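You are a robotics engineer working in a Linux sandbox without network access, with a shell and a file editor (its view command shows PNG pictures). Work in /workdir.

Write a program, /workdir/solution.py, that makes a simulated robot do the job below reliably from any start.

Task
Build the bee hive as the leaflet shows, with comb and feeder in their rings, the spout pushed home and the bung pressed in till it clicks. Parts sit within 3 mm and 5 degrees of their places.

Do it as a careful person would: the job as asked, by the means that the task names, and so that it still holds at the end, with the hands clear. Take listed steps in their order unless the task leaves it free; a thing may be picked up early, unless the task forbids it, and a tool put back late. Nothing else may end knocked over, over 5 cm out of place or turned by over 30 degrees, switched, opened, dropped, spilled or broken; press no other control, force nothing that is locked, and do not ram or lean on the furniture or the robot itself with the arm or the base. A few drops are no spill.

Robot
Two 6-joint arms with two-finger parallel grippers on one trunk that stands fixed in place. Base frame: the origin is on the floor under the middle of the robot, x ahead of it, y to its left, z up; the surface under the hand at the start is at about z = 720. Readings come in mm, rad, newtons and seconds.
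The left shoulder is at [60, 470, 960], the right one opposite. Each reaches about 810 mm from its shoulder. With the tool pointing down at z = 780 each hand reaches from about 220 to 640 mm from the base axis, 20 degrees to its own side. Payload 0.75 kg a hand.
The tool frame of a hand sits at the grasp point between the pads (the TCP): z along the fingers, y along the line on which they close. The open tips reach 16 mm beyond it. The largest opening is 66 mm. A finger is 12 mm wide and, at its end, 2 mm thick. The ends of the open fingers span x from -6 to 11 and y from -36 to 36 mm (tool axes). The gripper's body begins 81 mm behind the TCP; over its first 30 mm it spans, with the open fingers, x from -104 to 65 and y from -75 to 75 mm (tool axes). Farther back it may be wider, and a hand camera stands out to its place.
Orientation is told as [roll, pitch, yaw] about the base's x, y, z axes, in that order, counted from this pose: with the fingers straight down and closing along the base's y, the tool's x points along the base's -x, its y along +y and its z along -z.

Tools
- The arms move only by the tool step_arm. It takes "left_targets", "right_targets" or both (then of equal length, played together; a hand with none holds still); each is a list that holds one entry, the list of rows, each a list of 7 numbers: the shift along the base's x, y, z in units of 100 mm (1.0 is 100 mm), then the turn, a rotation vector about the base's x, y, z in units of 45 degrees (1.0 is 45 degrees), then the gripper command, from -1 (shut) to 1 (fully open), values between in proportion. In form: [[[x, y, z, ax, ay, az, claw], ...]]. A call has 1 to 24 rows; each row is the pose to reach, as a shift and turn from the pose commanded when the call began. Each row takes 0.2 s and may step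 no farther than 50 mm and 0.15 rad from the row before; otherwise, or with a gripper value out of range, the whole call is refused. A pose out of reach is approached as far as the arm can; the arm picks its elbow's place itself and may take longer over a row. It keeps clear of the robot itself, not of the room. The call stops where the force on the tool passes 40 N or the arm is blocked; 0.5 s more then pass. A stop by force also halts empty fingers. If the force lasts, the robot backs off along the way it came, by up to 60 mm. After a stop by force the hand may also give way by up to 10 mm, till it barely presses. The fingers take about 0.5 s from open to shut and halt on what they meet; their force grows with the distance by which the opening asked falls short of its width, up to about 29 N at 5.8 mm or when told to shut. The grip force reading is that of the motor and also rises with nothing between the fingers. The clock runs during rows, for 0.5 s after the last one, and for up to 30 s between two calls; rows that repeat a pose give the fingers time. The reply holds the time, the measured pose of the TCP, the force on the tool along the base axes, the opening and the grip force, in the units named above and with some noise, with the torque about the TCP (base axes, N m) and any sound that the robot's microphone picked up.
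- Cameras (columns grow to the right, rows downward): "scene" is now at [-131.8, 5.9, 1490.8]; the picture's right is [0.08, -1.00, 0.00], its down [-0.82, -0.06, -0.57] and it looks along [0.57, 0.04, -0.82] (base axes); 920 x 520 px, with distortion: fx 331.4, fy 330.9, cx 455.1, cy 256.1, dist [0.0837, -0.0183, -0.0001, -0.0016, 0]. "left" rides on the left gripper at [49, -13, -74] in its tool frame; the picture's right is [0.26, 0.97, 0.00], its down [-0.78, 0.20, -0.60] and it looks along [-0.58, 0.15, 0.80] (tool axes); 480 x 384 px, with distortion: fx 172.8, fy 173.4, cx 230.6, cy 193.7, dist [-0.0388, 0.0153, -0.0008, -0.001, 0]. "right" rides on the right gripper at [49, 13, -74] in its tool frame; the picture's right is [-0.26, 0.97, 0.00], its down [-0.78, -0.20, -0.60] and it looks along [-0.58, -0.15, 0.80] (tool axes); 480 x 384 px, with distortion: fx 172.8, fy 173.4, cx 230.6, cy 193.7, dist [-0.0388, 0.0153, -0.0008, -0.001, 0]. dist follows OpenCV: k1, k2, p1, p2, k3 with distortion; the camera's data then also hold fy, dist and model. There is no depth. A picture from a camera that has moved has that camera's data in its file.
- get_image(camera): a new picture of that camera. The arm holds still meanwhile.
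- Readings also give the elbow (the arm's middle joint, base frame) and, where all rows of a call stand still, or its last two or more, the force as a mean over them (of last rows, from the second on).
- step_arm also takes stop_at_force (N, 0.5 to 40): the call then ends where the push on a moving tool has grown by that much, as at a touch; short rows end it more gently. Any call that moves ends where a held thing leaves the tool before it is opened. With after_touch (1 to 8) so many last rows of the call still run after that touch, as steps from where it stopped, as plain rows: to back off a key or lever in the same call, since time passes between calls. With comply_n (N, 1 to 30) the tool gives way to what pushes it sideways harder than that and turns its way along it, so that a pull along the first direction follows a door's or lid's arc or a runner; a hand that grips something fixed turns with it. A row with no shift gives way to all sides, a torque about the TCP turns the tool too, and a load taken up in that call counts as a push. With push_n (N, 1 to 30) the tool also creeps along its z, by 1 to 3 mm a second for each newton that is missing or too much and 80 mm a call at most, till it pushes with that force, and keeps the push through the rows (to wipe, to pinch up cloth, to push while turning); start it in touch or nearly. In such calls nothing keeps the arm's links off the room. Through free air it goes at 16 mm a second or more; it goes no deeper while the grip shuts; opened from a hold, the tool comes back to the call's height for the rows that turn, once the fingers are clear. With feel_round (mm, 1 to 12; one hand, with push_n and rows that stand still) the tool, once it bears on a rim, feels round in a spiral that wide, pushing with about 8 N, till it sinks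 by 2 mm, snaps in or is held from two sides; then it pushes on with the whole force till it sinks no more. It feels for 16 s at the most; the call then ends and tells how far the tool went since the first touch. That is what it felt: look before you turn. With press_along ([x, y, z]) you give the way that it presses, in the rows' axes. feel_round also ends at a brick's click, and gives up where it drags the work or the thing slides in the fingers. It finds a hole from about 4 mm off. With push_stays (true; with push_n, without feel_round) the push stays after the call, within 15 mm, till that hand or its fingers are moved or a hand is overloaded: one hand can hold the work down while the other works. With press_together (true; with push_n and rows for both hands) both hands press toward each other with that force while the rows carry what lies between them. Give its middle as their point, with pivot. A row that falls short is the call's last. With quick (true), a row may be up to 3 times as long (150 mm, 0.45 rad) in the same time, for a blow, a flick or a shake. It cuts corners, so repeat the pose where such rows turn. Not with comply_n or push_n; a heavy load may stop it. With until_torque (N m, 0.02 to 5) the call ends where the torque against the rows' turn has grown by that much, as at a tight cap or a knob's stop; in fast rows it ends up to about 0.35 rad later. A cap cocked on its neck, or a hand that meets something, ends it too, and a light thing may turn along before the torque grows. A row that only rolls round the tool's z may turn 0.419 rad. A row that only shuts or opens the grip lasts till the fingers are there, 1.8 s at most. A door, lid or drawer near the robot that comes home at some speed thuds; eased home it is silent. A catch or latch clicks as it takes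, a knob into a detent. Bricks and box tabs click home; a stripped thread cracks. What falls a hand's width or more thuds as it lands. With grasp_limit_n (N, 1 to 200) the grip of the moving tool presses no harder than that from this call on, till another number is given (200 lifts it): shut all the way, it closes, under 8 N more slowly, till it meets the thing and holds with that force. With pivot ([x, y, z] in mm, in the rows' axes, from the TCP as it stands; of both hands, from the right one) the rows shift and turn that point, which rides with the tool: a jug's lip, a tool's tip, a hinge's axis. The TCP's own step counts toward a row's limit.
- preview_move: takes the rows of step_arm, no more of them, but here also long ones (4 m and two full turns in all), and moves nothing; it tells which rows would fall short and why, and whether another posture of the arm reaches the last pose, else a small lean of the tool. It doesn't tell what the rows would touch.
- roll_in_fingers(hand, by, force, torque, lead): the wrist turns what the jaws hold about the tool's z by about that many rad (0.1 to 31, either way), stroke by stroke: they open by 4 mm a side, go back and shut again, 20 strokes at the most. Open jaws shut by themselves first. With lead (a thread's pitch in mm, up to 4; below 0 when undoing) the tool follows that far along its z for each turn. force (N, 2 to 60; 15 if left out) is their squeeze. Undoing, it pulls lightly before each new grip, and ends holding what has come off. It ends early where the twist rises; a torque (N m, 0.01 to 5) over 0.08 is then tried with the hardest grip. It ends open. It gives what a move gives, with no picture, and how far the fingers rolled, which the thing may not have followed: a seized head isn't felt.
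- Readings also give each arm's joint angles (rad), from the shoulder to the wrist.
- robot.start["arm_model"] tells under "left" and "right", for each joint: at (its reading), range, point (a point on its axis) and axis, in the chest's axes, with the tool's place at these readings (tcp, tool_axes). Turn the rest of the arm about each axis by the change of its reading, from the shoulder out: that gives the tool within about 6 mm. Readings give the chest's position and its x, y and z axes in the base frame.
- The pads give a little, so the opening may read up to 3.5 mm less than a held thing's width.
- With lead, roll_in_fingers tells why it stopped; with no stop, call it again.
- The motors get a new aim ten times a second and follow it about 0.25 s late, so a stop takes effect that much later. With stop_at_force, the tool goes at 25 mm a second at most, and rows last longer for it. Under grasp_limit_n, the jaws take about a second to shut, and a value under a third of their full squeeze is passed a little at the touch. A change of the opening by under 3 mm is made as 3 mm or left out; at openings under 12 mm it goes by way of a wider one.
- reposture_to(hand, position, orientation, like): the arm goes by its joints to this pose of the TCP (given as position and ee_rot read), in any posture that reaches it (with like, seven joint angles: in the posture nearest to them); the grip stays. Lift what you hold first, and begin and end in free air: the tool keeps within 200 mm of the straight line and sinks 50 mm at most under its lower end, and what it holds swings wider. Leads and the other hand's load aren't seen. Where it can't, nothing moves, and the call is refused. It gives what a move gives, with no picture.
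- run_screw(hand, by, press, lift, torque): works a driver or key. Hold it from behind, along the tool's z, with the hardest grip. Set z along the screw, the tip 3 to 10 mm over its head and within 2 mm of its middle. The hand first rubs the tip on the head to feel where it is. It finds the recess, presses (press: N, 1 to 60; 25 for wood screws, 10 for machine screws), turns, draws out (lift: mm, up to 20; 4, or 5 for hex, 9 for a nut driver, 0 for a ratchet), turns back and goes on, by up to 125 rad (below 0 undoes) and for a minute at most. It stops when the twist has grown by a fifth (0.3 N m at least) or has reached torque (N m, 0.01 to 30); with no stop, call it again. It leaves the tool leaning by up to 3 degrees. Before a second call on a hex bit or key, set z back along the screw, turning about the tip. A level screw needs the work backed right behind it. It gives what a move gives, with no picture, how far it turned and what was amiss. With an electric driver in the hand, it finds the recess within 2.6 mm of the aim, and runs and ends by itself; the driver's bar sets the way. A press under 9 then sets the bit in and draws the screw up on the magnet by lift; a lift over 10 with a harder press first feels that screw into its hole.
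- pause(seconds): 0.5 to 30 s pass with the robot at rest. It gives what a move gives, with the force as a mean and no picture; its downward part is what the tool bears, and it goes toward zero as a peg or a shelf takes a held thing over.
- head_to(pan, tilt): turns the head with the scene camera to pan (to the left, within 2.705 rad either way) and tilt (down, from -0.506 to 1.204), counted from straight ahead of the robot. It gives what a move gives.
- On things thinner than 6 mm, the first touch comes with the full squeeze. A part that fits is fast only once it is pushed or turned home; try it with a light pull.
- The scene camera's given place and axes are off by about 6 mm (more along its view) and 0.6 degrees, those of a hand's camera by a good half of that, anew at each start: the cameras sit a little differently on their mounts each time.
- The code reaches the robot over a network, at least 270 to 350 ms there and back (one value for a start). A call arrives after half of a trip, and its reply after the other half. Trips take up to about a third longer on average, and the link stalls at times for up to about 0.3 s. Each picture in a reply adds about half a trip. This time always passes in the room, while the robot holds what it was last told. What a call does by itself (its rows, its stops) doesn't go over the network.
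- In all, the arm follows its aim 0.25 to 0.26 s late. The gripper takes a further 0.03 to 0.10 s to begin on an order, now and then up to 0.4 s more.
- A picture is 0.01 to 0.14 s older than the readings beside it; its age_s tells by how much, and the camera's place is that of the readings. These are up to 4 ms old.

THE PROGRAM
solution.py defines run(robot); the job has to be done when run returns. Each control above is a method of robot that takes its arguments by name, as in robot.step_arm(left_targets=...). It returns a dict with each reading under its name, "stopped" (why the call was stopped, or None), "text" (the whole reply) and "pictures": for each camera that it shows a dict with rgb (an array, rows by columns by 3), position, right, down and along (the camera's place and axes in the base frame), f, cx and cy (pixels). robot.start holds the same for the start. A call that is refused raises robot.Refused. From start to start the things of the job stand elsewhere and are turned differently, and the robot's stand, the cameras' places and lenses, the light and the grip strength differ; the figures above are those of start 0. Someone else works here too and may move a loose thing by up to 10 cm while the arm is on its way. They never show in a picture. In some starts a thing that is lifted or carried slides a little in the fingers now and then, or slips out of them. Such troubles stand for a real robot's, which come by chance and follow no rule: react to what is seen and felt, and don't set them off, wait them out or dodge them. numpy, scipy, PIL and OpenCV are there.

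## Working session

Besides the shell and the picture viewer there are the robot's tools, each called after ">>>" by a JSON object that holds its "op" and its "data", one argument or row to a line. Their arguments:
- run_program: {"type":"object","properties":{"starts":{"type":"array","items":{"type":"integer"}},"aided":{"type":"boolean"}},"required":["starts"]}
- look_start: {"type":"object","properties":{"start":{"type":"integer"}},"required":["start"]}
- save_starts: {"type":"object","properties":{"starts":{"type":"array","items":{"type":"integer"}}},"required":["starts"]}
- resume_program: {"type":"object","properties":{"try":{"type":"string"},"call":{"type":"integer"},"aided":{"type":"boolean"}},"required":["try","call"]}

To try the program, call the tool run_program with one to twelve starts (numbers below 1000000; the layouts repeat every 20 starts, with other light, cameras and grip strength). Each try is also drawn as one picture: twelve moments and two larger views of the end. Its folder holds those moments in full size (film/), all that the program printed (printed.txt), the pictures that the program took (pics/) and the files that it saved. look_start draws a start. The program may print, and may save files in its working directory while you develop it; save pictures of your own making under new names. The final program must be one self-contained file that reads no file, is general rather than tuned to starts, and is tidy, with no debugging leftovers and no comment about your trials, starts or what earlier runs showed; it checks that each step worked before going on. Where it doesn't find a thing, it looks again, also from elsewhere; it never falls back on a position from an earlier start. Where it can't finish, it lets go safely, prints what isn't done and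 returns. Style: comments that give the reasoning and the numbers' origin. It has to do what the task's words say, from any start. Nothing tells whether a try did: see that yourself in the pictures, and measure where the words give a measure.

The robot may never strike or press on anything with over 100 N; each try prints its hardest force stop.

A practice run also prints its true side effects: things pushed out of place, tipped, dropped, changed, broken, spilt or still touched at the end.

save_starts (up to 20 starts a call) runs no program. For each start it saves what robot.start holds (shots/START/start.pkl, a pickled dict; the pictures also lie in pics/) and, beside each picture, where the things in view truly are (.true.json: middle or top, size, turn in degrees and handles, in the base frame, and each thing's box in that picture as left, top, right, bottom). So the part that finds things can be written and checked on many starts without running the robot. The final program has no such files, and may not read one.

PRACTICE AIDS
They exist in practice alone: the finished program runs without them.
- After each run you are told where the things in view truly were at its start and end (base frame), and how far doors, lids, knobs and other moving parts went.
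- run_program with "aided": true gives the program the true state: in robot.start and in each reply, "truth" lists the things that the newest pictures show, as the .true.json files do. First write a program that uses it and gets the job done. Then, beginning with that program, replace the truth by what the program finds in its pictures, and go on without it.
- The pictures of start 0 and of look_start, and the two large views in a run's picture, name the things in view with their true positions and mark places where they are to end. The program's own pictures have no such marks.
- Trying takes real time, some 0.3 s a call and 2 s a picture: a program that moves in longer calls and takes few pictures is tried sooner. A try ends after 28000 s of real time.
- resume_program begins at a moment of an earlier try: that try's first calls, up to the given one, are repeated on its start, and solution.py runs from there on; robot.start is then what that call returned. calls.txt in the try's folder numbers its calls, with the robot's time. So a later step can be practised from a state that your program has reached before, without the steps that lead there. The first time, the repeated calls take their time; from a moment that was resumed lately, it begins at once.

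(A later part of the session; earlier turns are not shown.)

View /workdir/dev/v.png

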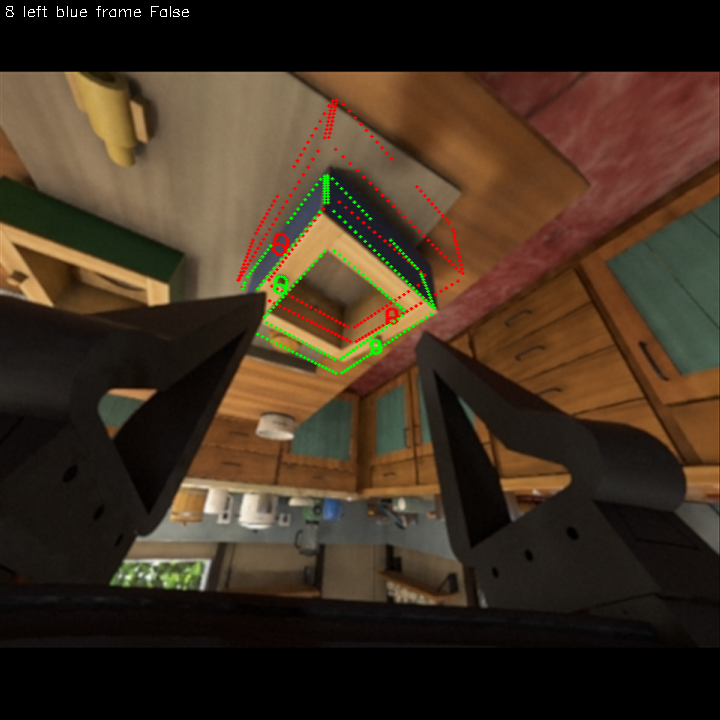

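```bash
cd /workdir/dev; cat > k20.py <<'E'
from lib import *
out=[]
for d in sorted(glob.glob('/workdir/runs/02[2456]_*')):
    R=Run(os.path.basename(d)); es=[e for e in R.tracks if e['cam']!='scene' and e['name'] not in SIDES]
    if not es or es[0]['n']>12: continue
    e=es[0]; w=R.world(e)
    tr=true_poses([c for c in R.log if c['kind']=='call' and c['f']=='get_image' and c['kw']['camera']=='scene'][0]['rep']['truth'])
    d_=np.array([(w.pose(k)-tr[k])[:3,3] for k in tr if k in w.local and 'yellow' not in k and 'board' not in k]); m=np.median(d_,0)
    w2=R.world(R.tracks[-1]); 
    print(os.path.basename(d),m.round(0),'sig',np.sqrt(w.doubt(None,'blue frame').diagonal()[:2]).round(1),'offsets',(w2.errors['left offset']/DEG).round(1),(w2.errors['right offset']/DEG).round(1)); out.append(np.r_[m,w2.errors['left offset']/DEG,w2.errors['right offset']/DEG])
print(np.sqrt((np.array(out)**2).mean(0)))
E
python3 k20.py
```

```text
022_start21 [-8. -7. -0.] sig [3.9 4.8] offsets [ 0.5 -0.1  0.4 -2.7  1.7  0.4] [ 1.9  0.3 -0.4 -3.3 -0.3 -3.2]
022_start33 [-0. 11. -0.] sig [3.5 3.7] offsets [ 0.4  0.1  0.2 -3.   0.7  0.2] [-0.3 -0.2  0.3  2.4 -1.1  4.8]
022_start45 [  3. -11.  -0.] sig [5.1 4. ] offsets [-0.3 -0.1  0.2 -0.2  1.5 -0.2] [-0.8 -0.2 -0.   2.9  1.1  0.5]
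022_start56 [-2. -4. -0.] sig [4.  3.8] offsets [ 1.7  0.3 -0.1 -4.1 -0.7 -2.1] [ 0.5 -0.2  0.2 -1.4 -0.3  0. ]
024_start22 [ 9. 11. -0.] sig [3.7 3.4] offsets [-2.6 -0.4  0.4  5.5 -1.4 -5.5] [-1.4 -0.1 -0.3  4.2 -2.2 -1.1]
024_start23 [-2. -3.  0.] sig [4.  3.9] offsets [-0.6 -0.1  0.   0.9 -0.8  1.8] [ 0.5 -0.1  0.1 -1.  -2.1  1.4]
024_start24 [5. 4. 0.] sig [3.8 3.6] offsets [-0.2 -0.1  0.   0.2  1.1 -2.3] [-0.3  0.  -0.1  0.4  1.3 -1.2]
024_start25 [15. -2. -0.] sig [5.1 4.1] offsets [-0.5 -0.2  0.2 -0.1  1.6 -0.2] [-0.9 -0.2 -0.2  3.   1.1  0.2]
024_start26 [-3. 12. -0.] sig [3.9 3.7] offsets [-0.1 -0.  -0.  -0.   0.  -5.5] [ 0.6  0.2 -0.4 -1.4 -0.3  1.4]
024_start27 [-4.  2. -0.] sig [3.5 3.6] offsets [ 0.9  0.1  0.2 -2.2 -0.8 -3.9] [ 0.5  0.1 -0.2 -1.  -0.2 -1.5]
024_start28 [11.  9.  0.] sig [3.7 3.7] offsets [-0.4  0.1 -0.   0.6  0.2  1.9] [-0.7 -0.2  0.1  2.7 -0.4 -3.8]
024_start29 [ 2. 16. -0.] sig [3.6 3.7] offsets [-0.8 -0.2 -0.   2.9  1.3  3.6] [ 0.4  0.   0.1 -1.5  1.7  0.1]
024_start30 [-5.  5. -0.] sig [3.8 3.7] offsets [ 0.1 -0.1  0.4 -2.   0.5  1.4] [ 0.1  0.  -0.5  1.6 -0.7  1.2]
024_start31 [ 6. -5. -0.] sig [5.1 4.6] offsets [-1.7 -0.2  0.1  2.7  2.3  0.3] [ 0.6  0.1 -0.1  0.  -1.   3.5]
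024_start32 [-2. -2. -0.] sig [4.3 4.6] offsets [-1.2 -0.2  0.3  2.8  1.5  1.7] [-0.8 -0.2  0.1  2.1  1.5 -0.8]
024_start34 [-32. -12.   0.] sig [3.7 3.8] offsets [-0.4 -0.2  0.1  0.9  1.1  1. ] [ 1.4 -0.5  0.9 -2.7 -1.2 -2.6]
025_start23 [-3. -3. -0.] sig [4.1 4.3] offsets [-0.5 -0.2  0.1  0.8 -0.9  2. ] [ 0.5 -0.2  0.2 -1.  -2.1  1.4]
025_start24 [4. 4. 0.] sig [4.2 3.7] offsets [-0.2 -0.2  0.1  0.3  1.2 -2. ] [-0.2  0.  -0.1  0.4  1.4 -1.2]
025_start27 [-5.  2. -0.] sig [3.6 4. ] offsets [ 0.9  0.1  0.2 -2.3 -0.8 -4. ] [ 0.4  0.3 -0.4 -1.  -0.1 -1.5]
025_start28 [11. 10. -0.] sig [4.3 3.7] offsets [-0.4  0.1  0.1  0.6  0.1  1.9] [-0.8 -0.2  0.   2.8 -0.4 -4. ]
025_start32 [-3. -1. -0.] sig [4.3 5. ] offsets [-1.1 -0.2  0.3  2.9  1.6  1.6] [-0.9 -0.2  0.3  2.1  1.5 -0.8]
025_start34 [-31. -12.   0.] sig [3.7 4.3] offsets [-0.7 -0.2  0.2  0.9  1.2  0.9] [ 1.6 -0.5  0.5 -2.9 -1.4 -2.3]
025_start35 [14.  1. -0.] sig [3.8 4.4] offsets [ 2.  -0.1  0.5 -5.   0.1  0. ] [ 1.7 -0.4  1.  -4.  -0.6  1.3]
025_start36 [ 5.  1. -0.] sig [4.5 3.8] offsets [ 1.5  0.3  0.  -4.2 -0.7 -1.8] [ 0.5 -0.2  0.2 -1.4 -0.3 -0.5]
025_start37 [ 7. -4.  0.] sig [4.6 3.8] offsets [-0.  -0.3  0.4  0.1 -1.4 -0.9] [-0.4 -0.4  0.5  1.4 -1.4  0.5]
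025_start38 [-3.  3. -0.] sig [4.1 4.3] offsets [-0.6 -0.2  0.3  0.3  0.7 -3.6] [ 1.1 -0.  -0.  -1.7 -1.7 -1.4]
025_start39 [0. 1. 0.] sig [4.4 4. ] offsets [ 0.5 -0.1  0.  -1.9  2.4  2.8] [ 1.2  0.1 -0.2 -2.9  2.  -2.3]
025_start40 [ 7.  0. -0.] sig [5.7 4.5] offsets [ 0.4 -0.1  0.   0.3 -1.7  2.6] [-1.2 -0.1 -0.1  1.4  1.2 -0.7]
026_start23 [-2. -2. -0.] sig [4.1 4.3] offsets [-0.5 -0.1  0.   0.8 -0.8  1.9] [ 0.4 -0.1  0.2 -1.  -2.1  1.5]
026_start34 [-31. -12.   0.] sig [3.8 4.3] offsets [-0.2 -0.  -0.2  3.5  5.7 -3.7] [ 0.6 -0.9  1.6 -2.5 -1.8 -2.4]
026_start35 [14.  2. -0.] sig [3.9 4.3] offsets [ 1.6  0.1  0.2 -4.9  0.2 -0.4] [ 1.5  0.2 -0.1 -4.2 -0.2  1.1]
026_start36 [ 5.  1. -0.] sig [4.5 3.8] offsets [ 1.4  0.3  0.  -4.1 -0.7 -2. ] [ 0.6  0.  -0.1 -1.4 -0.2 -0.1]
026_start38 [-4.  3. -0.] sig [4.1 4.3] offsets [-0.6 -0.2  0.4  0.2  0.7 -3.4] [ 1.2 -0.  -0.  -1.8 -1.7 -1.3]
026_start40 [ 7.  1. -0.] sig [5.7 4.5] offsets [ 0.3  0.1 -0.3  0.2 -1.4  2.7] [-1.1 -0.1 -0.2  1.3  1.2 -0.8]
026_start41 [ 7. -9. -0.] sig [5.3 4.2] offsets [ 0.3  0.2 -0.  -2.6  2.   0.1] [ 1.7  0.2 -0.3 -3.4 -0.5 -3.8]
026_start42 [11.  8. -0.] sig [3.9 3.8] offsets [-2.7 -0.4  0.3  5.5 -1.4 -5.1] [-1.4 -0.1 -0.3  4.2 -2.3 -1.3]
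026_start46 [18.  6. -0.] sig [4.5 3.9] offsets [-0.   0.1 -0.2 -0.1  0.  -5.1] [ 0.6  0.4 -0.7 -1.5 -0.3  1.1]
026_start49 [10. -1. -0.] sig [4.2 3.6] offsets [-1.  -0.1 -0.2  3.   1.1  3.8] [ 0.2 -0.1  0.4 -1.5  1.6 -0.5]
026_start50 [ 7.  1. -0.] sig [4.3 3.7] offsets [-0.1  0.1  0.3 -2.1  0.6  1.5] [ 0.   0.2 -0.7  1.6 -0.6  1.2]
026_start53 [ 2.  3. -0.] sig [3.5 4.1] offsets [ 0.6  0.1  0.1 -3.1  0.7  0.1] [-0.2 -0.3  0.4  2.4 -1.3  4.7]
[11.15  6.7   0.    1.01  0.18  0.22  2.62  1.47  2.66  0.94  0.26  0.43  2.31  1.29  2.05]
```

```bash
cd /workdir/dev; cat > t.py <<'E'
from ed import *
span('g_job.py','    def lay_out','    def mistrust','''    def lay_out(self, name, T, camera=None):
        """Starts a loose part anew at T. If a camera showed it there, it shares that camera's error."""
        world = self.world
        world.put(name, camera, inv(world.pose(camera)) @ T, spread(5, 4))
        ray = np.r_[unit(inv(world.local[name])[:3, 3]), 0 * Z]
        world.attach(name, None, np.outer(ray, ray) * 50 ** 2 * bool(camera and not world.aloft(name)))
        world.slip(name, 6)
        world.stand(name)
        self.inspected.discard(name)

''')
sub('g_job.py','''                self.lay_out(name, found[0][1])
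''','''                self.lay_out(name, found[0][1], 'scene camera')
''')
sub('g_job.py','''        for name in new:
            world.stand(name)
''','''        for name in new:
''')
sub('g_job.py','''            self.lay_out(name, T)
            world.stand(name)
''','''            self.lay_out(name, T, f'{picture.camera} camera')
''')
sub('e_world.py','[0.6, 0.6, 0.6, 3.0, 3.0, 3.0]','[1.2, 0.5, 0.5, 3.0, 2.5, 3.0]')
E
python3 t.py; ./n.sh 026_start49 422 431 all | grep bung | cut -c1-120; python3 rp.py 026_start49 426:bung 428:bung 409:bung 408:bung
```

```text
[422] === step 11 ('bung',) t=949 cpu=111
[424]   track right bung FAIL met 0.32 sc 0.09 sh 1.00 chi -1
[424]   search right bung [(0.31, [388.0, -76.0, 738.0], 0), (0.3, [424.0, 98.0, 738.0], 0)]
[424]   track right bung ok met 0.47 sc 0.25 sh 0.56 chi 0 r [ 4.3  0.7 -1. ] [-1.9  1.4  0. ]
[424]   track right bung FAIL met 0.28 sc 0.26 sh 0.59 chi -1
[424]   track right bung FAIL met 0.29 sc 0.24 sh 0.98 chi -1
[424]   track right bung FAIL met 0.31 sc 0.30 sh 0.98 chi -1
[424]   track right bung FAIL met 0.34 sc 0.22 sh 0.96 chi -1
[426]   track right bung FAIL met 0.14 sc 0.02 sh 0.75 chi -1
[426]   search right bung [(0.24, [423.0, -119.0, 738.0], 0), (0.23, [447.0, -139.0, 724.0], 1)]
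[426]   track right bung ok met 0.37 sc 0.40 sh 1.00 chi 12 r [3.9 1.6 3.2] [ 11.6 -11.7   1.6]
[426]   track right bung FAIL met 0.31 sc 0.31 sh 1.00 chi -1
[426]   track right bung FAIL met 0.31 sc 0.29 sh 1.00 chi -1
[426]   track right bung FAIL met 0.21 sc 0.23 sh 0.85 chi -1
[426]   track right bung FAIL met 0.00 sc 0.00 sh 0.00 chi -1
[428]   track right bung FAIL met 0.20 sc 0.28 sh 1.00 chi -1
[428]   search right bung [(0.29, [430.0, -139.0, 738.0], 0), (0.28, [427.0, -138.0, 724.0], 1)]
[428]   track right bung ok met 0.37 sc 0.37 sh 1.00 chi 5 r [-5.8 -3.4  1. ] [-4.9  6.7 -1.8]
[428]   track right bung ok met 0.27 sc 0.36 sh 1.00 chi 3 r [ 1.  -1.1  3.8] [ 3.5 -4.2  0. ]
[428]   track right bung ok met 0.28 sc 0.36 sh 1.00 chi 3 r [ 1.  -0.8  3.9] [ 3.5 -4.4 -0. ]
[428]   track right bung FAIL met 0.23 sc 0.31 sh 1.00 chi -1
[428]   track right bung FAIL met 0.14 sc 0.10 sh 1.00 chi -1
[428]   miss bung [   5.3 -112.3 -208.8] 3.16
[428] plan bung right 0.97 G [ 5. -4. 27.] z [-0.38  0.32 -0.87] goal [423. -27. 939.]
[430]   track right bung FAIL met 0.37 sc 0.35 sh 1.00 chi 39 r [ 5.1  4.7 -4.4] [-0.5  4.2 14.7]
[430]   search right bung [(0.42, [473.0, -93.0, 738.0], 0), (0.36, [462.0, -122.0, 738.0], 0)]
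[430]   track right bung ok met 0.39 sc 0.36 sh 0.47 chi 3 r [-1.  -3.5  0.3] [-12.4   1.1  -1.3]
[430]   track right bung ok met 0.54 sc 0.36 sh 0.69 chi 0 r [ 1.6  1.  -0.1] [2.4 0.1 0. ]
[430]   track right bung ok met 0.39 sc 0.39 sh 1.00 chi 0 r [-0.3  0.1 -0.8] [-0.1  1.8  6.2]
[430]   track right bung ok met 0.39 sc 0.39 sh 1.00 chi 1 r [0.8 0.8 4. ] [0.6 1.7 6.9]
[430]   track right bung FAIL met 0.17 sc 0.08 sh 0.96 chi -1
[430] SETBACK the bung is not where it wasTraceback (most recent call last):
  File "/workdir/dev/rp.py", line 5, in <module>
    n,_,nm=a.partition(':'); p=R.pic(int(n))
                               ~~~~~^^^^^^^^
  File "/workdir/dev/lib.py", line 44, in pic
    e,f=s.pics[n]; p=Picture(e['kw']['camera'],dict(e['pic'],rgb=cv2.imread(f)[:,:,::-1])); p.prepare(); return p
        ~~~~~~^^^
KeyError: 409
```

View /workdir/dev/v.png

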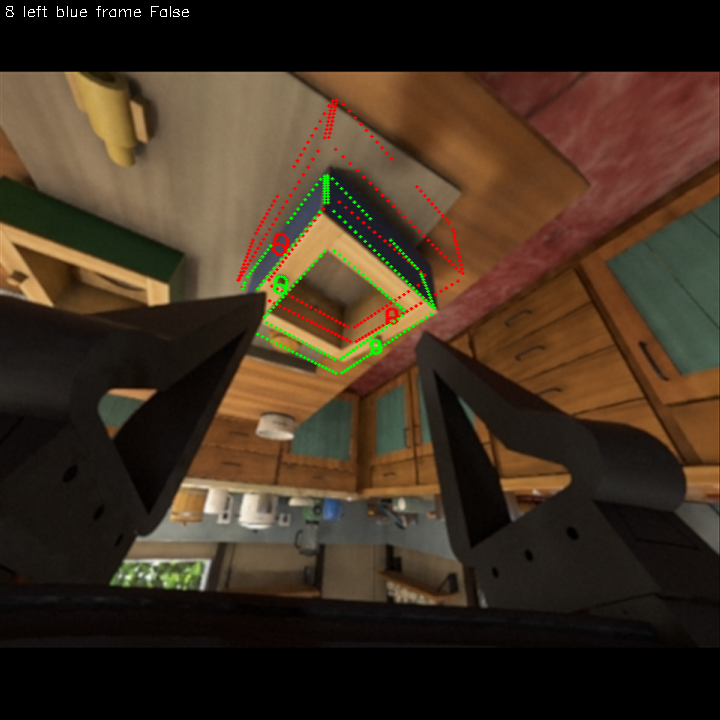

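```bash
cd /workdir/dev; cat > k21.py <<'E'
"""k21.py name run:n ...: the logged accepted fits, with surroundings"""
from lib import *
name=sys.argv[1]; tiles=[]
for a in sys.argv[2:]:
    run,n=a.split(':'); R=Run(run); p=R.pic(int(n))
    for e in [e for e in R.tracks if e['n']==int(n) and name==e['name'] and e['T'] is not None and (e['ok'] or '-a' in os.environ.get('O',''))][:2]:
        w=R.world(e); T=e['T']; si=w.sight(p,name)
        c3=apply(T,SHAPES[name].centre); c=p.pixels(c3); h=3*SHAPES[name].radius*p.K[0,0]*norm(c3)/c3[2]**2+3; size=360; k=size/2/h
        M=np.array([[k,0,size/2-c[0]*k],[0,k,size/2-c[1]*k]])
        im=cv2.warpAffine(p.rgb[:,:,::-1].astype(np.uint8),M,(size,size),flags=cv2.INTER_CUBIC)
        for u in p.pixels(apply(T,si.edges(T)[0][:,:3])): cv2.circle(im,tuple(int(round(x*8)) for x in M@np.r_[u,1]),8,(0,255,0),-1,cv2.LINE_AA,3)
        cv2.putText(im,f'{run} {n} {p.camera} {e["ok"]}',(4,16),0,.5,(255,255,255),1); tiles.append(im)
while len(tiles)%4: tiles.append(tiles[0]*0)
cv2.imwrite('v.png',np.vstack([np.hstack(tiles[i:i+4]) for i in range(0,len(tiles),4)]))
E
python3 k21.py bung 026_start49:424 026_start49:426 026_start49:428 026_start49:430 026_start49:408
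```

```text
(no output)
```

View /workdir/dev/v.png

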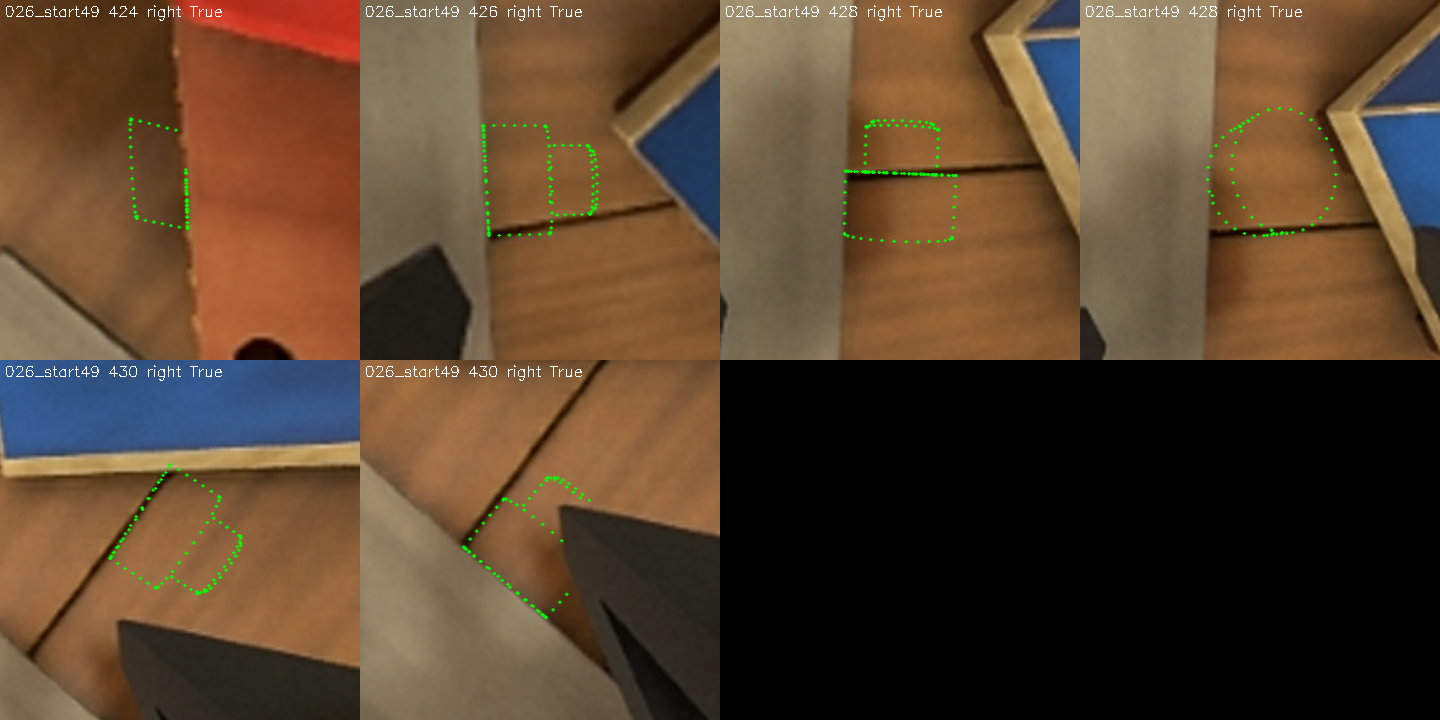

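```bash
cd /workdir/dev; cat > k22.py <<'E'
"""collects true and chance fits of round parts -> fits_K.pkl"""
from lib import *
K=int(sys.argv[1]); rng=np.random.default_rng(K); out=[]; ROUND=('bung','spout','feeder','comb')
runs=[os.path.basename(d) for d in sorted(glob.glob('/workdir/runs/026_*')+glob.glob('/workdir/runs/025_start[23][24578]')) if '34' not in d][K::2]
for run in runs:
    R=Run(run); calls={e['n']:e for e in R.log if e['kind']=='call'}; seen=set()
    def truth(n,name):
        t=[t for t in calls[n]['rep'].get('truth',[]) if NAMES.get(t['name'])==name]; return np.array(t[0]['centre']) if t else None
    es=[e for e in R.tracks if e['cam']!='scene' and e['name'] in ROUND and e['n']>20]
    for e in es:
        if (e['n'],e['name']) in seen or rng.random()<.4: continue
        seen.add((e['n'],e['name'])); w=R.world(e); name=e['name']; t=truth(e['n'],name)
        if t is None or norm(apply(w.pose(name),SHAPES[name].centre)-t)>9: continue
        p=R.pic(e['n']); T=w.relative(p.camera+' camera',name)[0]; si=w.sight(p,name); d=spread(1.5,2,shift(*SHAPES[name].centre))
        U,_,_,met=max((si.fit(U,d) for U in [T]+si.hunt(T,d,5)),key=lambda f:f[3])
        if len(si.edges(U)[0])>=15: out.append((run,e['n'],name,U,e['world'],'own' if w.parent[name]==p.camera else 'held' if w.parent[name] in SIDES else 'built' if w.parent[name] else 'table'))
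    for e in rng.choice([e for e in R.tracks if e['cam']!='scene' and e['n']>45],4,replace=False):
        p=R.pic(e['n'])
        for name in ROUND:
            w=R.world(e); t=truth(e['n'],name); 
            if name not in w.local: continue
            cam=w.pose(p.camera+' camera'); aim=cam[:3,3]+150*cam[:3,2]
            for sc,T in w.search(p,name,[(aim,160)],True)[:4]:
                if sc<.18 or (t is not None and norm(apply(T,SHAPES[name].centre)-t)<45): continue
                T=inv(cam)@T; si=w.sight(p,name); d=spread((8,8,4),4,shift(*SHAPES[name].centre))
                U,_,_,met=max((si.fit(U,4*d) for U in [T]+si.hunt(T,d,25)),key=lambda f:f[3]*min(1,3*si.edges(f[0])[1]))
                if len(si.edges(U)[0])>=15: out.append((run,e['n'],name,U,e['world'],'chance'))
    print(run,collections.Counter(o[-1] for o in out),flush=True); pickle.dump(out,open(f'fits_{K}.pkl','wb'))
E
export OMP_NUM_THREADS=1 OPENBLAS_NUM_THREADS=1; python3 -c "import lib"; (timeout 560 python3 k22.py 0 > k22_0.txt 2>&1 &) ; sleep 2; timeout 555 python3 k22.py 1 | tail -2; tail -2 k22_0.txt
```

```text
026_start23 Counter({'chance': 133, 'table': 34, 'built': 20, 'held': 16, 'own': 14})
026_start36 Counter({'chance': 174, 'table': 39, 'built': 25, 'held': 19, 'own': 18})
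026_start35 Counter({'chance': 187, 'table': 34, 'built': 20, 'held': 16, 'own': 14})
026_start38 Counter({'chance': 217, 'table': 39, 'built': 27, 'held': 22, 'own': 17})
```

```bash
cd /workdir/dev; cat > k23.py <<'E'
from lib import *
fits=sum((pickle.load(open(f'fits_{k}.pkl','rb')) for k in (0,1)),[]); out=[]; last=None; runs={}
for run,n,name,T,wd,kind in fits:
    if run not in runs: runs={run:Run(run)}
    if last!=(run,n): p=runs[run].pic(n); last=(run,n)
    w=World(); w.__dict__=pickle.loads(wd); si=w.sight(p,name); rows,share=si.edges(T); uv,normal=si.project(T,rows)
    off,st=p.edge_offsets(uv,normal,1.5); m=st/(1+(off/(.35*1.5))**2)**2
    d=(np.round(np.arctan2(normal[:,1],normal[:,0])/np.pi*12).astype(int))%12; u,v=(np.round(uv).astype(int)+BORDER).T
    e,c=si.evidence(T,0)
    out.append(dict(run=run,n=n,name=name,kind=kind,T=T,uv=uv,normal=normal,m=m,st=st,off=off,ev=p.maps[d,v,u],edge=float(e[0,0]),colour=float(c[0,0]),share=share,centre=p.pixels(apply(T,si.shape.centre)),
      rgb=p.sample(uv[:,None]+np.arange(-4,4.1,1)[:,None]*normal[:,None])))
pickle.dump(out,open('feat.pkl','wb'))
E
time python3 k23.py; cat > k24.py <<'E'
from lib import *
F=pickle.load(open('feat.pkl','rb'))
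def dens(f): return 1/(norm(f['uv'][:,None]-f['uv'])<2).sum(1)
def sect(f,val,n,how,w=None):
    w=dens(f) if w is None else w
    d=f['uv']-f['centre']; k=(np.arctan2(d[:,1],d[:,0])/2/np.pi*n).astype(float)//1%n
    v=np.array([val[k==i]@w[k==i]/w[k==i].sum() for i in range(n) if (k==i).sum()>1])
    return how(v) if len(v) else 0
gm=lambda v:np.exp(np.log(v+.05).mean())-.05
low=lambda v:np.sort(v)[:max(1,len(v)//2)].mean()
feats={'met':lambda f:f['m'].mean(),'score':lambda f:f['edge']*(.1+f['colour']),'metw':lambda f:f['m']@dens(f)/dens(f).sum(),
 'gm8':lambda f:sect(f,f['m'],8,gm),'low8':lambda f:sect(f,f['m'],8,low),'evgm8':lambda f:sect(f,f['ev'],8,gm),'evlow8':lambda f:sect(f,f['ev'],8,low),
 'evmed':lambda f:np.median(f['ev']),'evq30':lambda f:np.percentile(f['ev'],30),'evq40':lambda f:np.percentile(f['ev'],40),'evgm':lambda f:gm(f['ev']),'stgm':lambda f:gm(f['st']),'mgm':lambda f:gm(f['m']),
 'both':lambda f:gm(np.sqrt(f['ev']*f['m'])),'evgmw':lambda f:np.exp(np.log(f['ev']+.05)@dens(f)/dens(f).sum())-.05,
 'evgm*c':lambda f:gm(f['ev'])*(.1+f['colour'])**.5,'low*c':lambda f:sect(f,f['ev'],8,low)*(.1+f['colour'])**.5,
 'lowmix*c':lambda f:np.sqrt(sect(f,f['ev'],8,low)*sect(f,f['m'],8,low)*(.1+f['colour'])),
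 'gm*c*m':lambda f:np.sqrt(gm(f['ev'])*f['m'].mean()*(.1+f['colour']))}
if __name__=='__main__':
  print(collections.Counter((f['name'],f['kind']) for f in F))
  for k,g in feats.items():
    s=''
    for names in (['bung'],['spout'],['feeder'],['comb']):
        c=[g(f) for f in F if f['name'] in names and f['kind']=='chance']; t=[g(f) for f in F if f['name'] in names and f['kind']=='table']; h=[g(f) for f in F if f['name'] in names and f['kind'] not in('table','chance')]
        s+=' | ch %s tab %s oth %s'%(np.percentile(c or [0],[90,100]).round(2),np.percentile(t,[0,10]).round(2),np.percentile(h,[10]).round(2))
    print('%-8s'%k,s.replace('0.','.').replace('[','').replace(']',''))
E
python3 k24.py
```

```text
Counter({('bung', 'chance'): 167, ('comb', 'chance'): 98, ('feeder', 'chance'): 77, ('spout', 'chance'): 49, ('bung', 'table'): 23, ('feeder', 'table'): 20, ('spout', 'table'): 19, ('bung', 'built'): 17, ('comb', 'table'): 16, ('comb', 'held'): 16, ('feeder', 'held'): 16, ('spout', 'built'): 13, ('feeder', 'built'): 12, ('bung', 'own'): 11, ('comb', 'built'): 10, ('spout', 'own'): 9, ('feeder', 'own'): 8, ('bung', 'held'): 8, ('comb', 'own'): 7, ('spout', 'held'): 1})
met       | ch .5  .73 tab .27 .46 oth .46 | ch .59 .7  tab .34 .36 oth .4 | ch .68 .78 tab .49 .53 oth .4 | ch .44 .67 tab .25 .27 oth .33
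score     | ch .44 .6  tab .23 .49 oth .31 | ch .29 .35 tab .28 .3  oth .21 | ch .38 .6  tab .37 .45 oth .35 | ch .35 .47 tab .27 .32 oth .28
metw      | ch .47 .71 tab .25 .48 oth .47 | ch .4  .58 tab .34 .38 oth .36 | ch .53 .73 tab .49 .53 oth .4 | ch .45 .65 tab .24 .26 oth .33
gm8       | ch .46 .7  tab .24 .43 oth .37 | ch .38 .41 tab .32 .36 oth .31 | ch .51 .73 tab .48 .53 oth .41 | ch .45 .66 tab .21 .22 oth .35
low8      | ch .36 .66 tab .17 .33 oth .28 | ch .27 .35 tab .24 .27 oth .2 | ch .39 .63 tab .43 .48 oth .35 | ch .38 .65 tab .13 .18 oth .27
evgm8     | ch .54 .8  tab .18 .43 oth .38 | ch .43 .54 tab .37 .39 oth .41 | ch .59 .78 tab .66 .68 oth .64 | ch .59 .71 tab .31 .38 oth .37
evlow8    | ch .41 .78 tab .1  .33 oth .27 | ch .32 .42 tab .26 .28 oth .29 | ch .45 .73 tab .53 .63 oth .55 | ch .49 .68 tab .22 .3  oth .3
evmed     | ch .72 .88 tab .22 .53 oth .45 | ch .74 .89 tab .31 .4  oth .44 | ch .88 .92 tab .7  .71 oth .71 | ch .7 .8 tab .33 .45 oth .34
evq30     | ch .54 .87 tab .05 .34 oth .23 | ch .56 .69 tab .18 .21 oth .23 | ch .77 .87 tab .56 .64 oth .61 | ch .59 .74 tab .13 .22 oth .18
evq40     | ch .65 .87 tab .13 .44 oth .35 | ch .66 .87 tab .24 .32 oth .33 | ch .85 .89 tab .66 .67 oth .68 | ch .68 .79 tab .21 .36 oth .26
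evgm      | ch .52 .76 tab .16 .38 oth .32 | ch .4 .5 tab .23 .29 oth .33 | ch .57 .83 tab .61 .64 oth .61 | ch .61 .72 tab .23 .29 oth .27
stgm      | ch .76 .91 tab .41 .66 oth .67 | ch .65 .81 tab .55 .58 oth .6 | ch .81 .87 tab .78 .8  oth .7 | ch .8 .9 tab .36 .54 oth .55
mgm       | ch .34 .62 tab .14 .35 oth .33 | ch .4 .5 tab .21 .24 oth .28 | ch .54 .7  tab .39 .44 oth .23 | ch .28 .66 tab .14 .14 oth .22
both      | ch .34 .63 tab .11 .33 oth .31 | ch .36 .46 tab .19 .23 oth .27 | ch .49 .66 tab .51 .53 oth .32 | ch .38 .63 tab .14 .16 oth .22
evgmw     | ch .48 .76 tab .14 .4  oth .32 | ch .29 .4  tab .26 .3  oth .32 | ch .49 .8  tab .64 .65 oth .61 | ch .54 .71 tab .26 .31 oth .28
evgm*c    | ch .44 .71 tab .15 .38 oth .26 | ch .28 .35 tab .21 .26 oth .24 | ch .42 .51 tab .51 .55 oth .47 | ch .41 .56 tab .2  .27 oth .25
low*c     | ch .38 .64 tab .1  .34 oth .21 | ch .25 .36 tab .25 .25 oth .23 | ch .32 .46 tab .47 .49 oth .43 | ch .36 .44 tab .2  .26 oth .27
lowmix*c  | ch .32 .59 tab .12 .34 oth .25 | ch .23 .33 tab .25 .26 oth .2 | ch .28 .44 tab .47 .5  oth .36 | ch .29 .37 tab .16 .2  oth .26
gm*c*m    | ch .42 .63 tab .19 .43 oth .32 | ch .32 .41 tab .26 .29 oth .25 | ch .45 .56 tab .53 .53 oth .41 | ch .36 .45 tab .21 .27 oth .29
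real	0m12.803s
user	0m12.590s
sys	0m0.244s
```

```bash
cd /workdir/dev; cat > k25.py <<'E'
from k24 import *
g=feats[sys.argv[1]]; tiles=[]; runs={}
def pick(fs):
    out=[]
    for f in fs:
        if not any(o['run']==f['run'] and o['n']==f['n'] and o['name']==f['name'] and norm(o['centre']-f['centre'])<8 for o in out): out.append(f)
    return out
sel=[]
for name,k in (('bung',16),('spout',4),('feeder',4),('comb',8)): sel+=pick(sorted([f for f in F if f['name']==name and f['kind']=='chance'],key=g,reverse=True))[:k]
sel+=sorted([f for f in F if f['kind']=='table'],key=g)[:8]
for f in sel:
    R=runs.setdefault(f['run'],None) or Run(f['run']); runs[f['run']]=R; im=cv2.imread(R.pics[f['n']][1]); c=f['centre']; h=1.8*norm(f['uv']-c).max(); size=200; k=size/2/h
    M=np.array([[k,0,size/2-c[0]*k],[0,k,size/2-c[1]*k]]); im=cv2.warpAffine(im,M,(size,size),flags=cv2.INTER_CUBIC)
    for u in f['uv']: cv2.circle(im,tuple(int(round(x*8)) for x in M@np.r_[u,1]),5,(0,255,0),-1,cv2.LINE_AA,3)
    cv2.putText(im,'%s %s %.2f sh%.1f'%(f['name'],f['kind'][:2],g(f),f['share']),(2,12),0,.42,(255,255,255),1); tiles.append(im)
cv2.imwrite('v.png',np.vstack([np.hstack(tiles[i:i+8]) for i in range(0,len(tiles),8)]))
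E
python3 k25.py 'lowmix*c'
```

```text
(no output)
```

View /workdir/dev/v.png

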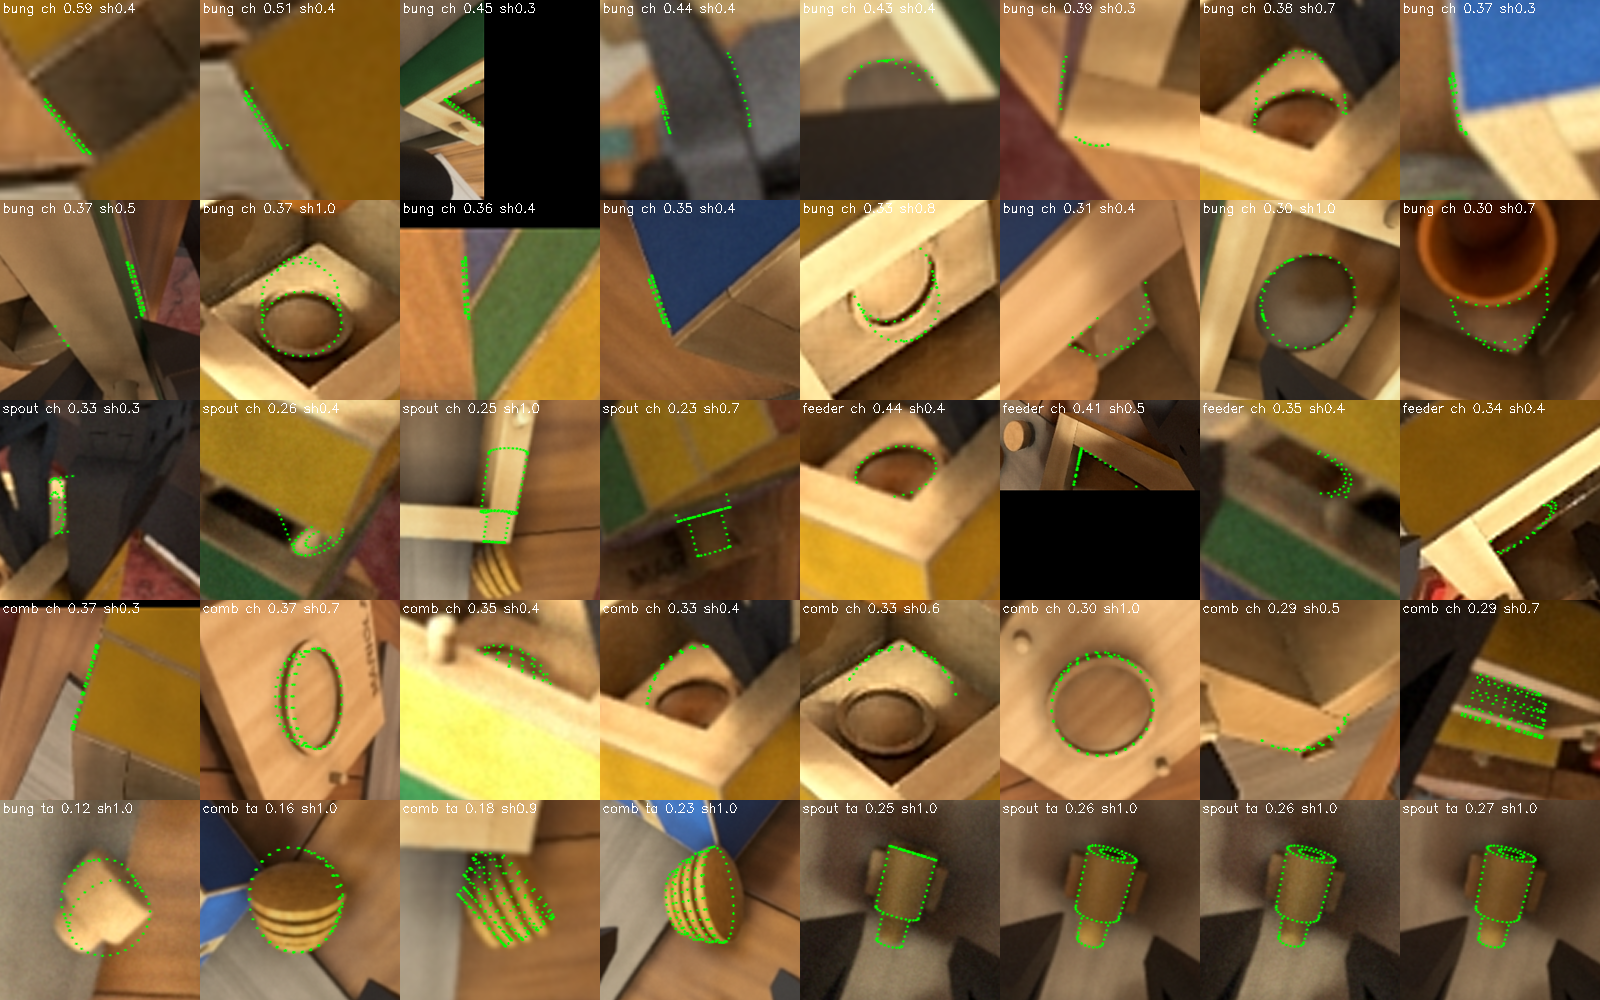

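```bash
cd /workdir/dev; ./n.sh 026_start23 364 384 all | grep "bung\|===" | grep -v "FAIL met 0.[012]" | cut -c1-130; python3 t2.py 026_start23 380 383 right bung | cut -c1-200;  ./n.sh 026_start35 78 146 all | grep "comb\|===" | grep -v "FAIL met 0.[012]" | cut -c1-130 | head -60; python3 t2.py 026_start35 84 144 left comb | cut -c1-130 | awk 'NR%6==1'
```

```text
[364]   to_go bung [ -38.4 -160.8   -4.3]
[369] === step 11 ('bung',) t=893 cpu=107
[371]   search right bung [(0.28, [482.0, -148.0, 738.0], 0), (0.27, [417.0, -146.0, 738.0], 0)]
[371]   track right bung FAIL met 0.35 sc 0.26 sh 0.43 chi -1
[371]   track right bung FAIL met 0.32 sc 0.22 sh 0.29 chi -1
[371]   track right bung FAIL met 0.33 sc 0.30 sh 0.57 chi -1
[371]   track right bung FAIL met 0.31 sc 0.33 sh 0.58 chi -1
[375]   search left bung [(0.34, [481.0, -142.0, 738.0], 0), (0.29, [459.0, -139.0, 724.0], 1)]
[375]   track left bung ok met 0.39 sc 0.33 sh 0.42 chi 0 r [ 0.1  1.6 -0.4] [ 4.5 -0.9 -0. ]
[380]   search right bung [(0.44, [313.0, -75.0, 738.0], 0), (0.44, [313.0, -75.0, 738.0], 0)]
[380]   track right bung ok met 0.44 sc 0.52 sh 1.00 chi 3 r [-3.6  1.5 -5.3] [ 5.4 -3.5  1.3]
[380]   track right bung ok met 0.44 sc 0.52 sh 1.00 chi 3 r [-3.6  1.2 -5. ] [ 5.3 -3.4 -0.7]
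[380]   track right bung ok met 0.21 sc 0.35 sh 1.00 chi 0 r [ 2.  -0.2  0.9] [ 0.5 -0.9  0. ]
[380]   track right bung ok met 0.22 sc 0.40 sh 1.00 chi 0 r [ 2.3 -0.4  0.9] [ 0.7 -0.9  0. ]
[383]   search right bung [(0.46, [315.0, -73.0, 738.0], 0), (0.45, [314.0, -74.0, 738.0], 0)]
[383]   track right bung ok met 0.53 sc 0.49 sh 1.00 chi 2 r [ 0.7 -0.9 -1.2] [-4.9 -4.3  0. ]
[383]   track right bung ok met 0.53 sc 0.49 sh 1.00 chi 2 r [ 0.7 -0.3 -1.8] [-4.9 -4.3  0. ]
[383]   track right bung ok met 0.30 sc 0.46 sh 1.00 chi 0 r [1.3 0.2 0.2] [-0.4 -1.5  0. ]
[383]   track right bung ok met 0.27 sc 0.45 sh 1.00 chi 0 r [1.2 0.1 0.2] [-0.5 -1.5  0. ]
[383]   miss bung [ 102.5   23.6 -201. ] 179.56
[383] SETBACK no way to bring the bung to its place
380 get_ r floor [408. -29.] y-143 t0 | bung [116.4 -30.1 734. ] y-120 t93
381 step  floor [408. -29.] y-143 t0 | bung [116.4 -30.1 734. ] y-120 t93 | [266.9, -94.4, 851.9] 65.7 [0.1, -3.5, 0.9] 
382 step  floor [408. -29.] y-143 t0 | bung [116.4 -30.1 734. ] y-120 t93 | [266.6, -91.7, 823.2] 65.7 [0.5, 0.0, 0.9] 
[84] SETBACK the comb slips from the fingers
[89]   track left comb ok met 0.38 sc 0.46 sh 0.90 chi 13 r [ 0.9  0.3 -9.4] [-1.4 -1.5  1.1]
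[95] === step 3 ('comb',) t=265 cpu=56
[97]   track left comb ok met 0.39 sc 0.42 sh 1.00 chi 0 r [ 0.7 -1.8  0.3] [-0.3 -0.2 -0. ]
[97]   miss comb [180.7 389.1 -18.6] 0.09
[97] plan comb left 0.00 G [ 3.  0. 26.] z [ 0.  0. -1.] goal [601. 346. 728.]
[97] plan comb left 0.00 G [ 3.  0. 26.] z [ 0.  0. -1.] goal [601. 346. 728.]
[97] plan comb left 0.21 G [ 0. -0. 26.] z [ 0.26 -0.22 -0.94] goal [423. -44. 746.]
[99]   track left comb ok met 0.44 sc 0.45 sh 1.00 chi 0 r [ 0.7 -0.1  0.3] [-0.8 -0.2  1.6]
[107]   to_go comb [155.4 354.2  66.7]
[112] === step 3 ('comb',) t=308 cpu=65
[114]   search left comb [(0.09, [536.0, 258.0, 803.0], 0), (0.09, [561.0, 224.0, 808.0], -1)]
[118]   search right comb [(0.25, [576.0, -259.0, 758.0], 0), (0.25, [576.0, -259.0, 758.0], 0)]
[118]   track right comb FAIL met 0.34 sc 0.28 sh 0.38 chi -1
[118]   track right comb FAIL met 0.30 sc 0.27 sh 1.00 chi -1
[121]   search left comb [(0.34, [585.0, -260.0, 758.0], 0), (0.34, [584.0, -259.0, 758.0], 0)]
[121]   track left comb FAIL met 0.31 sc 0.26 sh 0.48 chi -1
[121]   track left comb ok met 0.30 sc 0.31 sh 0.73 chi 18 r [ 2.5  0.5 10.6] [-23.4 -15.1  -1.4]
[121]   track left comb ok met 0.29 sc 0.31 sh 1.00 chi 30 r [-20.8   9.2  39.3] [-14.7 -17.4   8.8]
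[121]   track left comb ok met 0.27 sc 0.32 sh 0.77 chi 27 r [-19.8   8.3  -4.8] [ -1.3 -19.3  -9.1]
[123]   search left comb [(0.28, [460.0, 421.0, 749.0], 0), (0.25, [461.0, 422.0, 749.0], 0)]
[123]   track left comb ok met 0.37 sc 0.43 sh 0.78 chi 8 r [ 4.7  0.4 -5.2] [-17.   -7.9   4.1]
[123]   track left comb ok met 0.35 sc 0.41 sh 0.82 chi 10 r [ 6.7  0.1 -4.7] [-20.5  -6.5   7.4]
[125]   search left comb [(0.28, [471.0, 418.0, 754.0], -1), (0.27, [465.0, 434.0, 749.0], 0)]
[125]   track left comb ok met 0.28 sc 0.38 sh 1.00 chi 10 r [3.8 1.8 3.1] [  2.3 -14.4  -2.8]
[125]   track left comb ok met 0.41 sc 0.41 sh 1.00 chi 20 r [3.7 2.7 3.9] [ -0.7 -20.4   5. ]
[127]   search left comb [(0.29, [471.0, 418.0, 754.0], -1), (0.25, [471.0, 418.0, 754.0], -1)]
[127]   track left comb ok met 0.30 sc 0.31 sh 0.95 chi 5 r [-6.5 -1.  -2.8] [ 0.7 -6.1 -3.9]
[127]   miss comb [-384.8  268.    -0.5] 178.82
[127] plan comb left 0.52 G [ 4. -0. 25.] z [-0.77  0.   -0.64] goal [464. 425. 747.]
[129] plan comb left 0.51 G [ 4. -0. 25.] z [-0.77  0.   -0.64] goal [464. 425. 747.]
[144] SETBACK no way to bring the comb to its place
[146] === step 3 ('comb',) t=481 cpu=168
84 step  floor [422.4 -43.4] y-146 t0 | comb [  4.5   2.4 774. ] y-139 t1 | [423.0, -46.1, 797.7] 42.9 [1.0, -1.2, 1.0] 
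91 step  floor [422.4 -43.4] y-146 t0 | comb [-363.3 -221.1  744. ] y-118 t0 | [604.7, 349.0, 765.9] 42.9 [-4.9, 0.2, 4.6] 
100 step  floor [422.4 -43.4] y-146 t0 | comb [-363.3 -221.1  744. ] y-118 t0 | [598.2, 357.3, 779.7] 65.9 [-4.3, 0.7, 1.4] 
106 step  floor [422.4 -43.4] y-146 t0 | comb [-319.6 -342.2  742. ] y120 t108 | [599.8, 302.7, 842.6] 0.0 [0.3, -0.1, 1.2] 
113 step  floor [422.4 -43.4] y-146 t0 | comb [-296.1 -348.4  742. ] y15 t108 | [584.1, 295.6, 811.6] 65.9 [-4.5, 1.7, 0.0] 
124 step  floor [422.4 -43.4] y-146 t0 | comb [-296.1 -348.4  742. ] y15 t108 | [506.4, 416.8, 816.8] 65.9 [-5.3, -0.4, 0.7] 
135 step  floor [422.4 -43.4] y-146 t0 | comb [-296.1 -348.4  742. ] y15 t108 | [485.7, 163.2, 788.2] 37.8 [0.8, -0.5, 1.1] 
142 step  floor [422.4 -43.4] y-146 t0 | comb [-296.1 -348.4  742. ] y15 t108 | [504.2, 178.5, 763.6] 17.6 [-4.1, 3.2, 1.2] 
```

```bash
cd /workdir/dev; python3 - <<'E'
import json
print([(t['name'],t['size']) for t in json.load(open('/workdir/shots/0/pics/000_scene.true.json'))['things']])
E
grep "track.* comb ok" ../runs/026_start35/notes.txt | awk '{printf "%s%s ",$1,$3}'; echo; grep "track.* comb ok" ../runs/026_start53/notes.txt | awk '{printf "%s%s ",$1,$3}'; O=-a python3 k17.py comb 026_start35:97 026_start35:125 026_start35:127 026_start53:81 026_start53:84 026_start53:90
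```

```text
[('hive floor', [125.0, 155.0, 37.0]), ('wax comb', [50.0, 50.0, 32.0]), ('blue brood frame', [125.0, 125.0, 71.0]), ('entrance spout', [22.0, 22.0, 44.0]), ('green riser frame', [125.0, 125.0, 56.0]), ('yellow honey frame', [125.0, 125.0, 51.0]), ('yellow honey frame', [125.0, 125.0, 51.0]), ('orange feeder', [35.0, 35.0, 28.0]), ('hive lid', [125.0, 125.0, 32.0]), ('cork bung', [28.0, 28.0, 28.0]), ('brood board', [300.0, 310.0, 30.0]), ('honey board', [300.0, 310.0, 30.0])]
[6]scene [15]left [76]left [89]left [97]left [99]left [116]scene [116]scene [121]left [121]left [121]left [123]left [123]left [125]left [125]left [127]left [148]left [169]left [190]left 
[6]scene [16]left [16]left [16]left [16]left [19]left [72]left [81]right [82]left [84]right [87]right [90]left [91]right 
```

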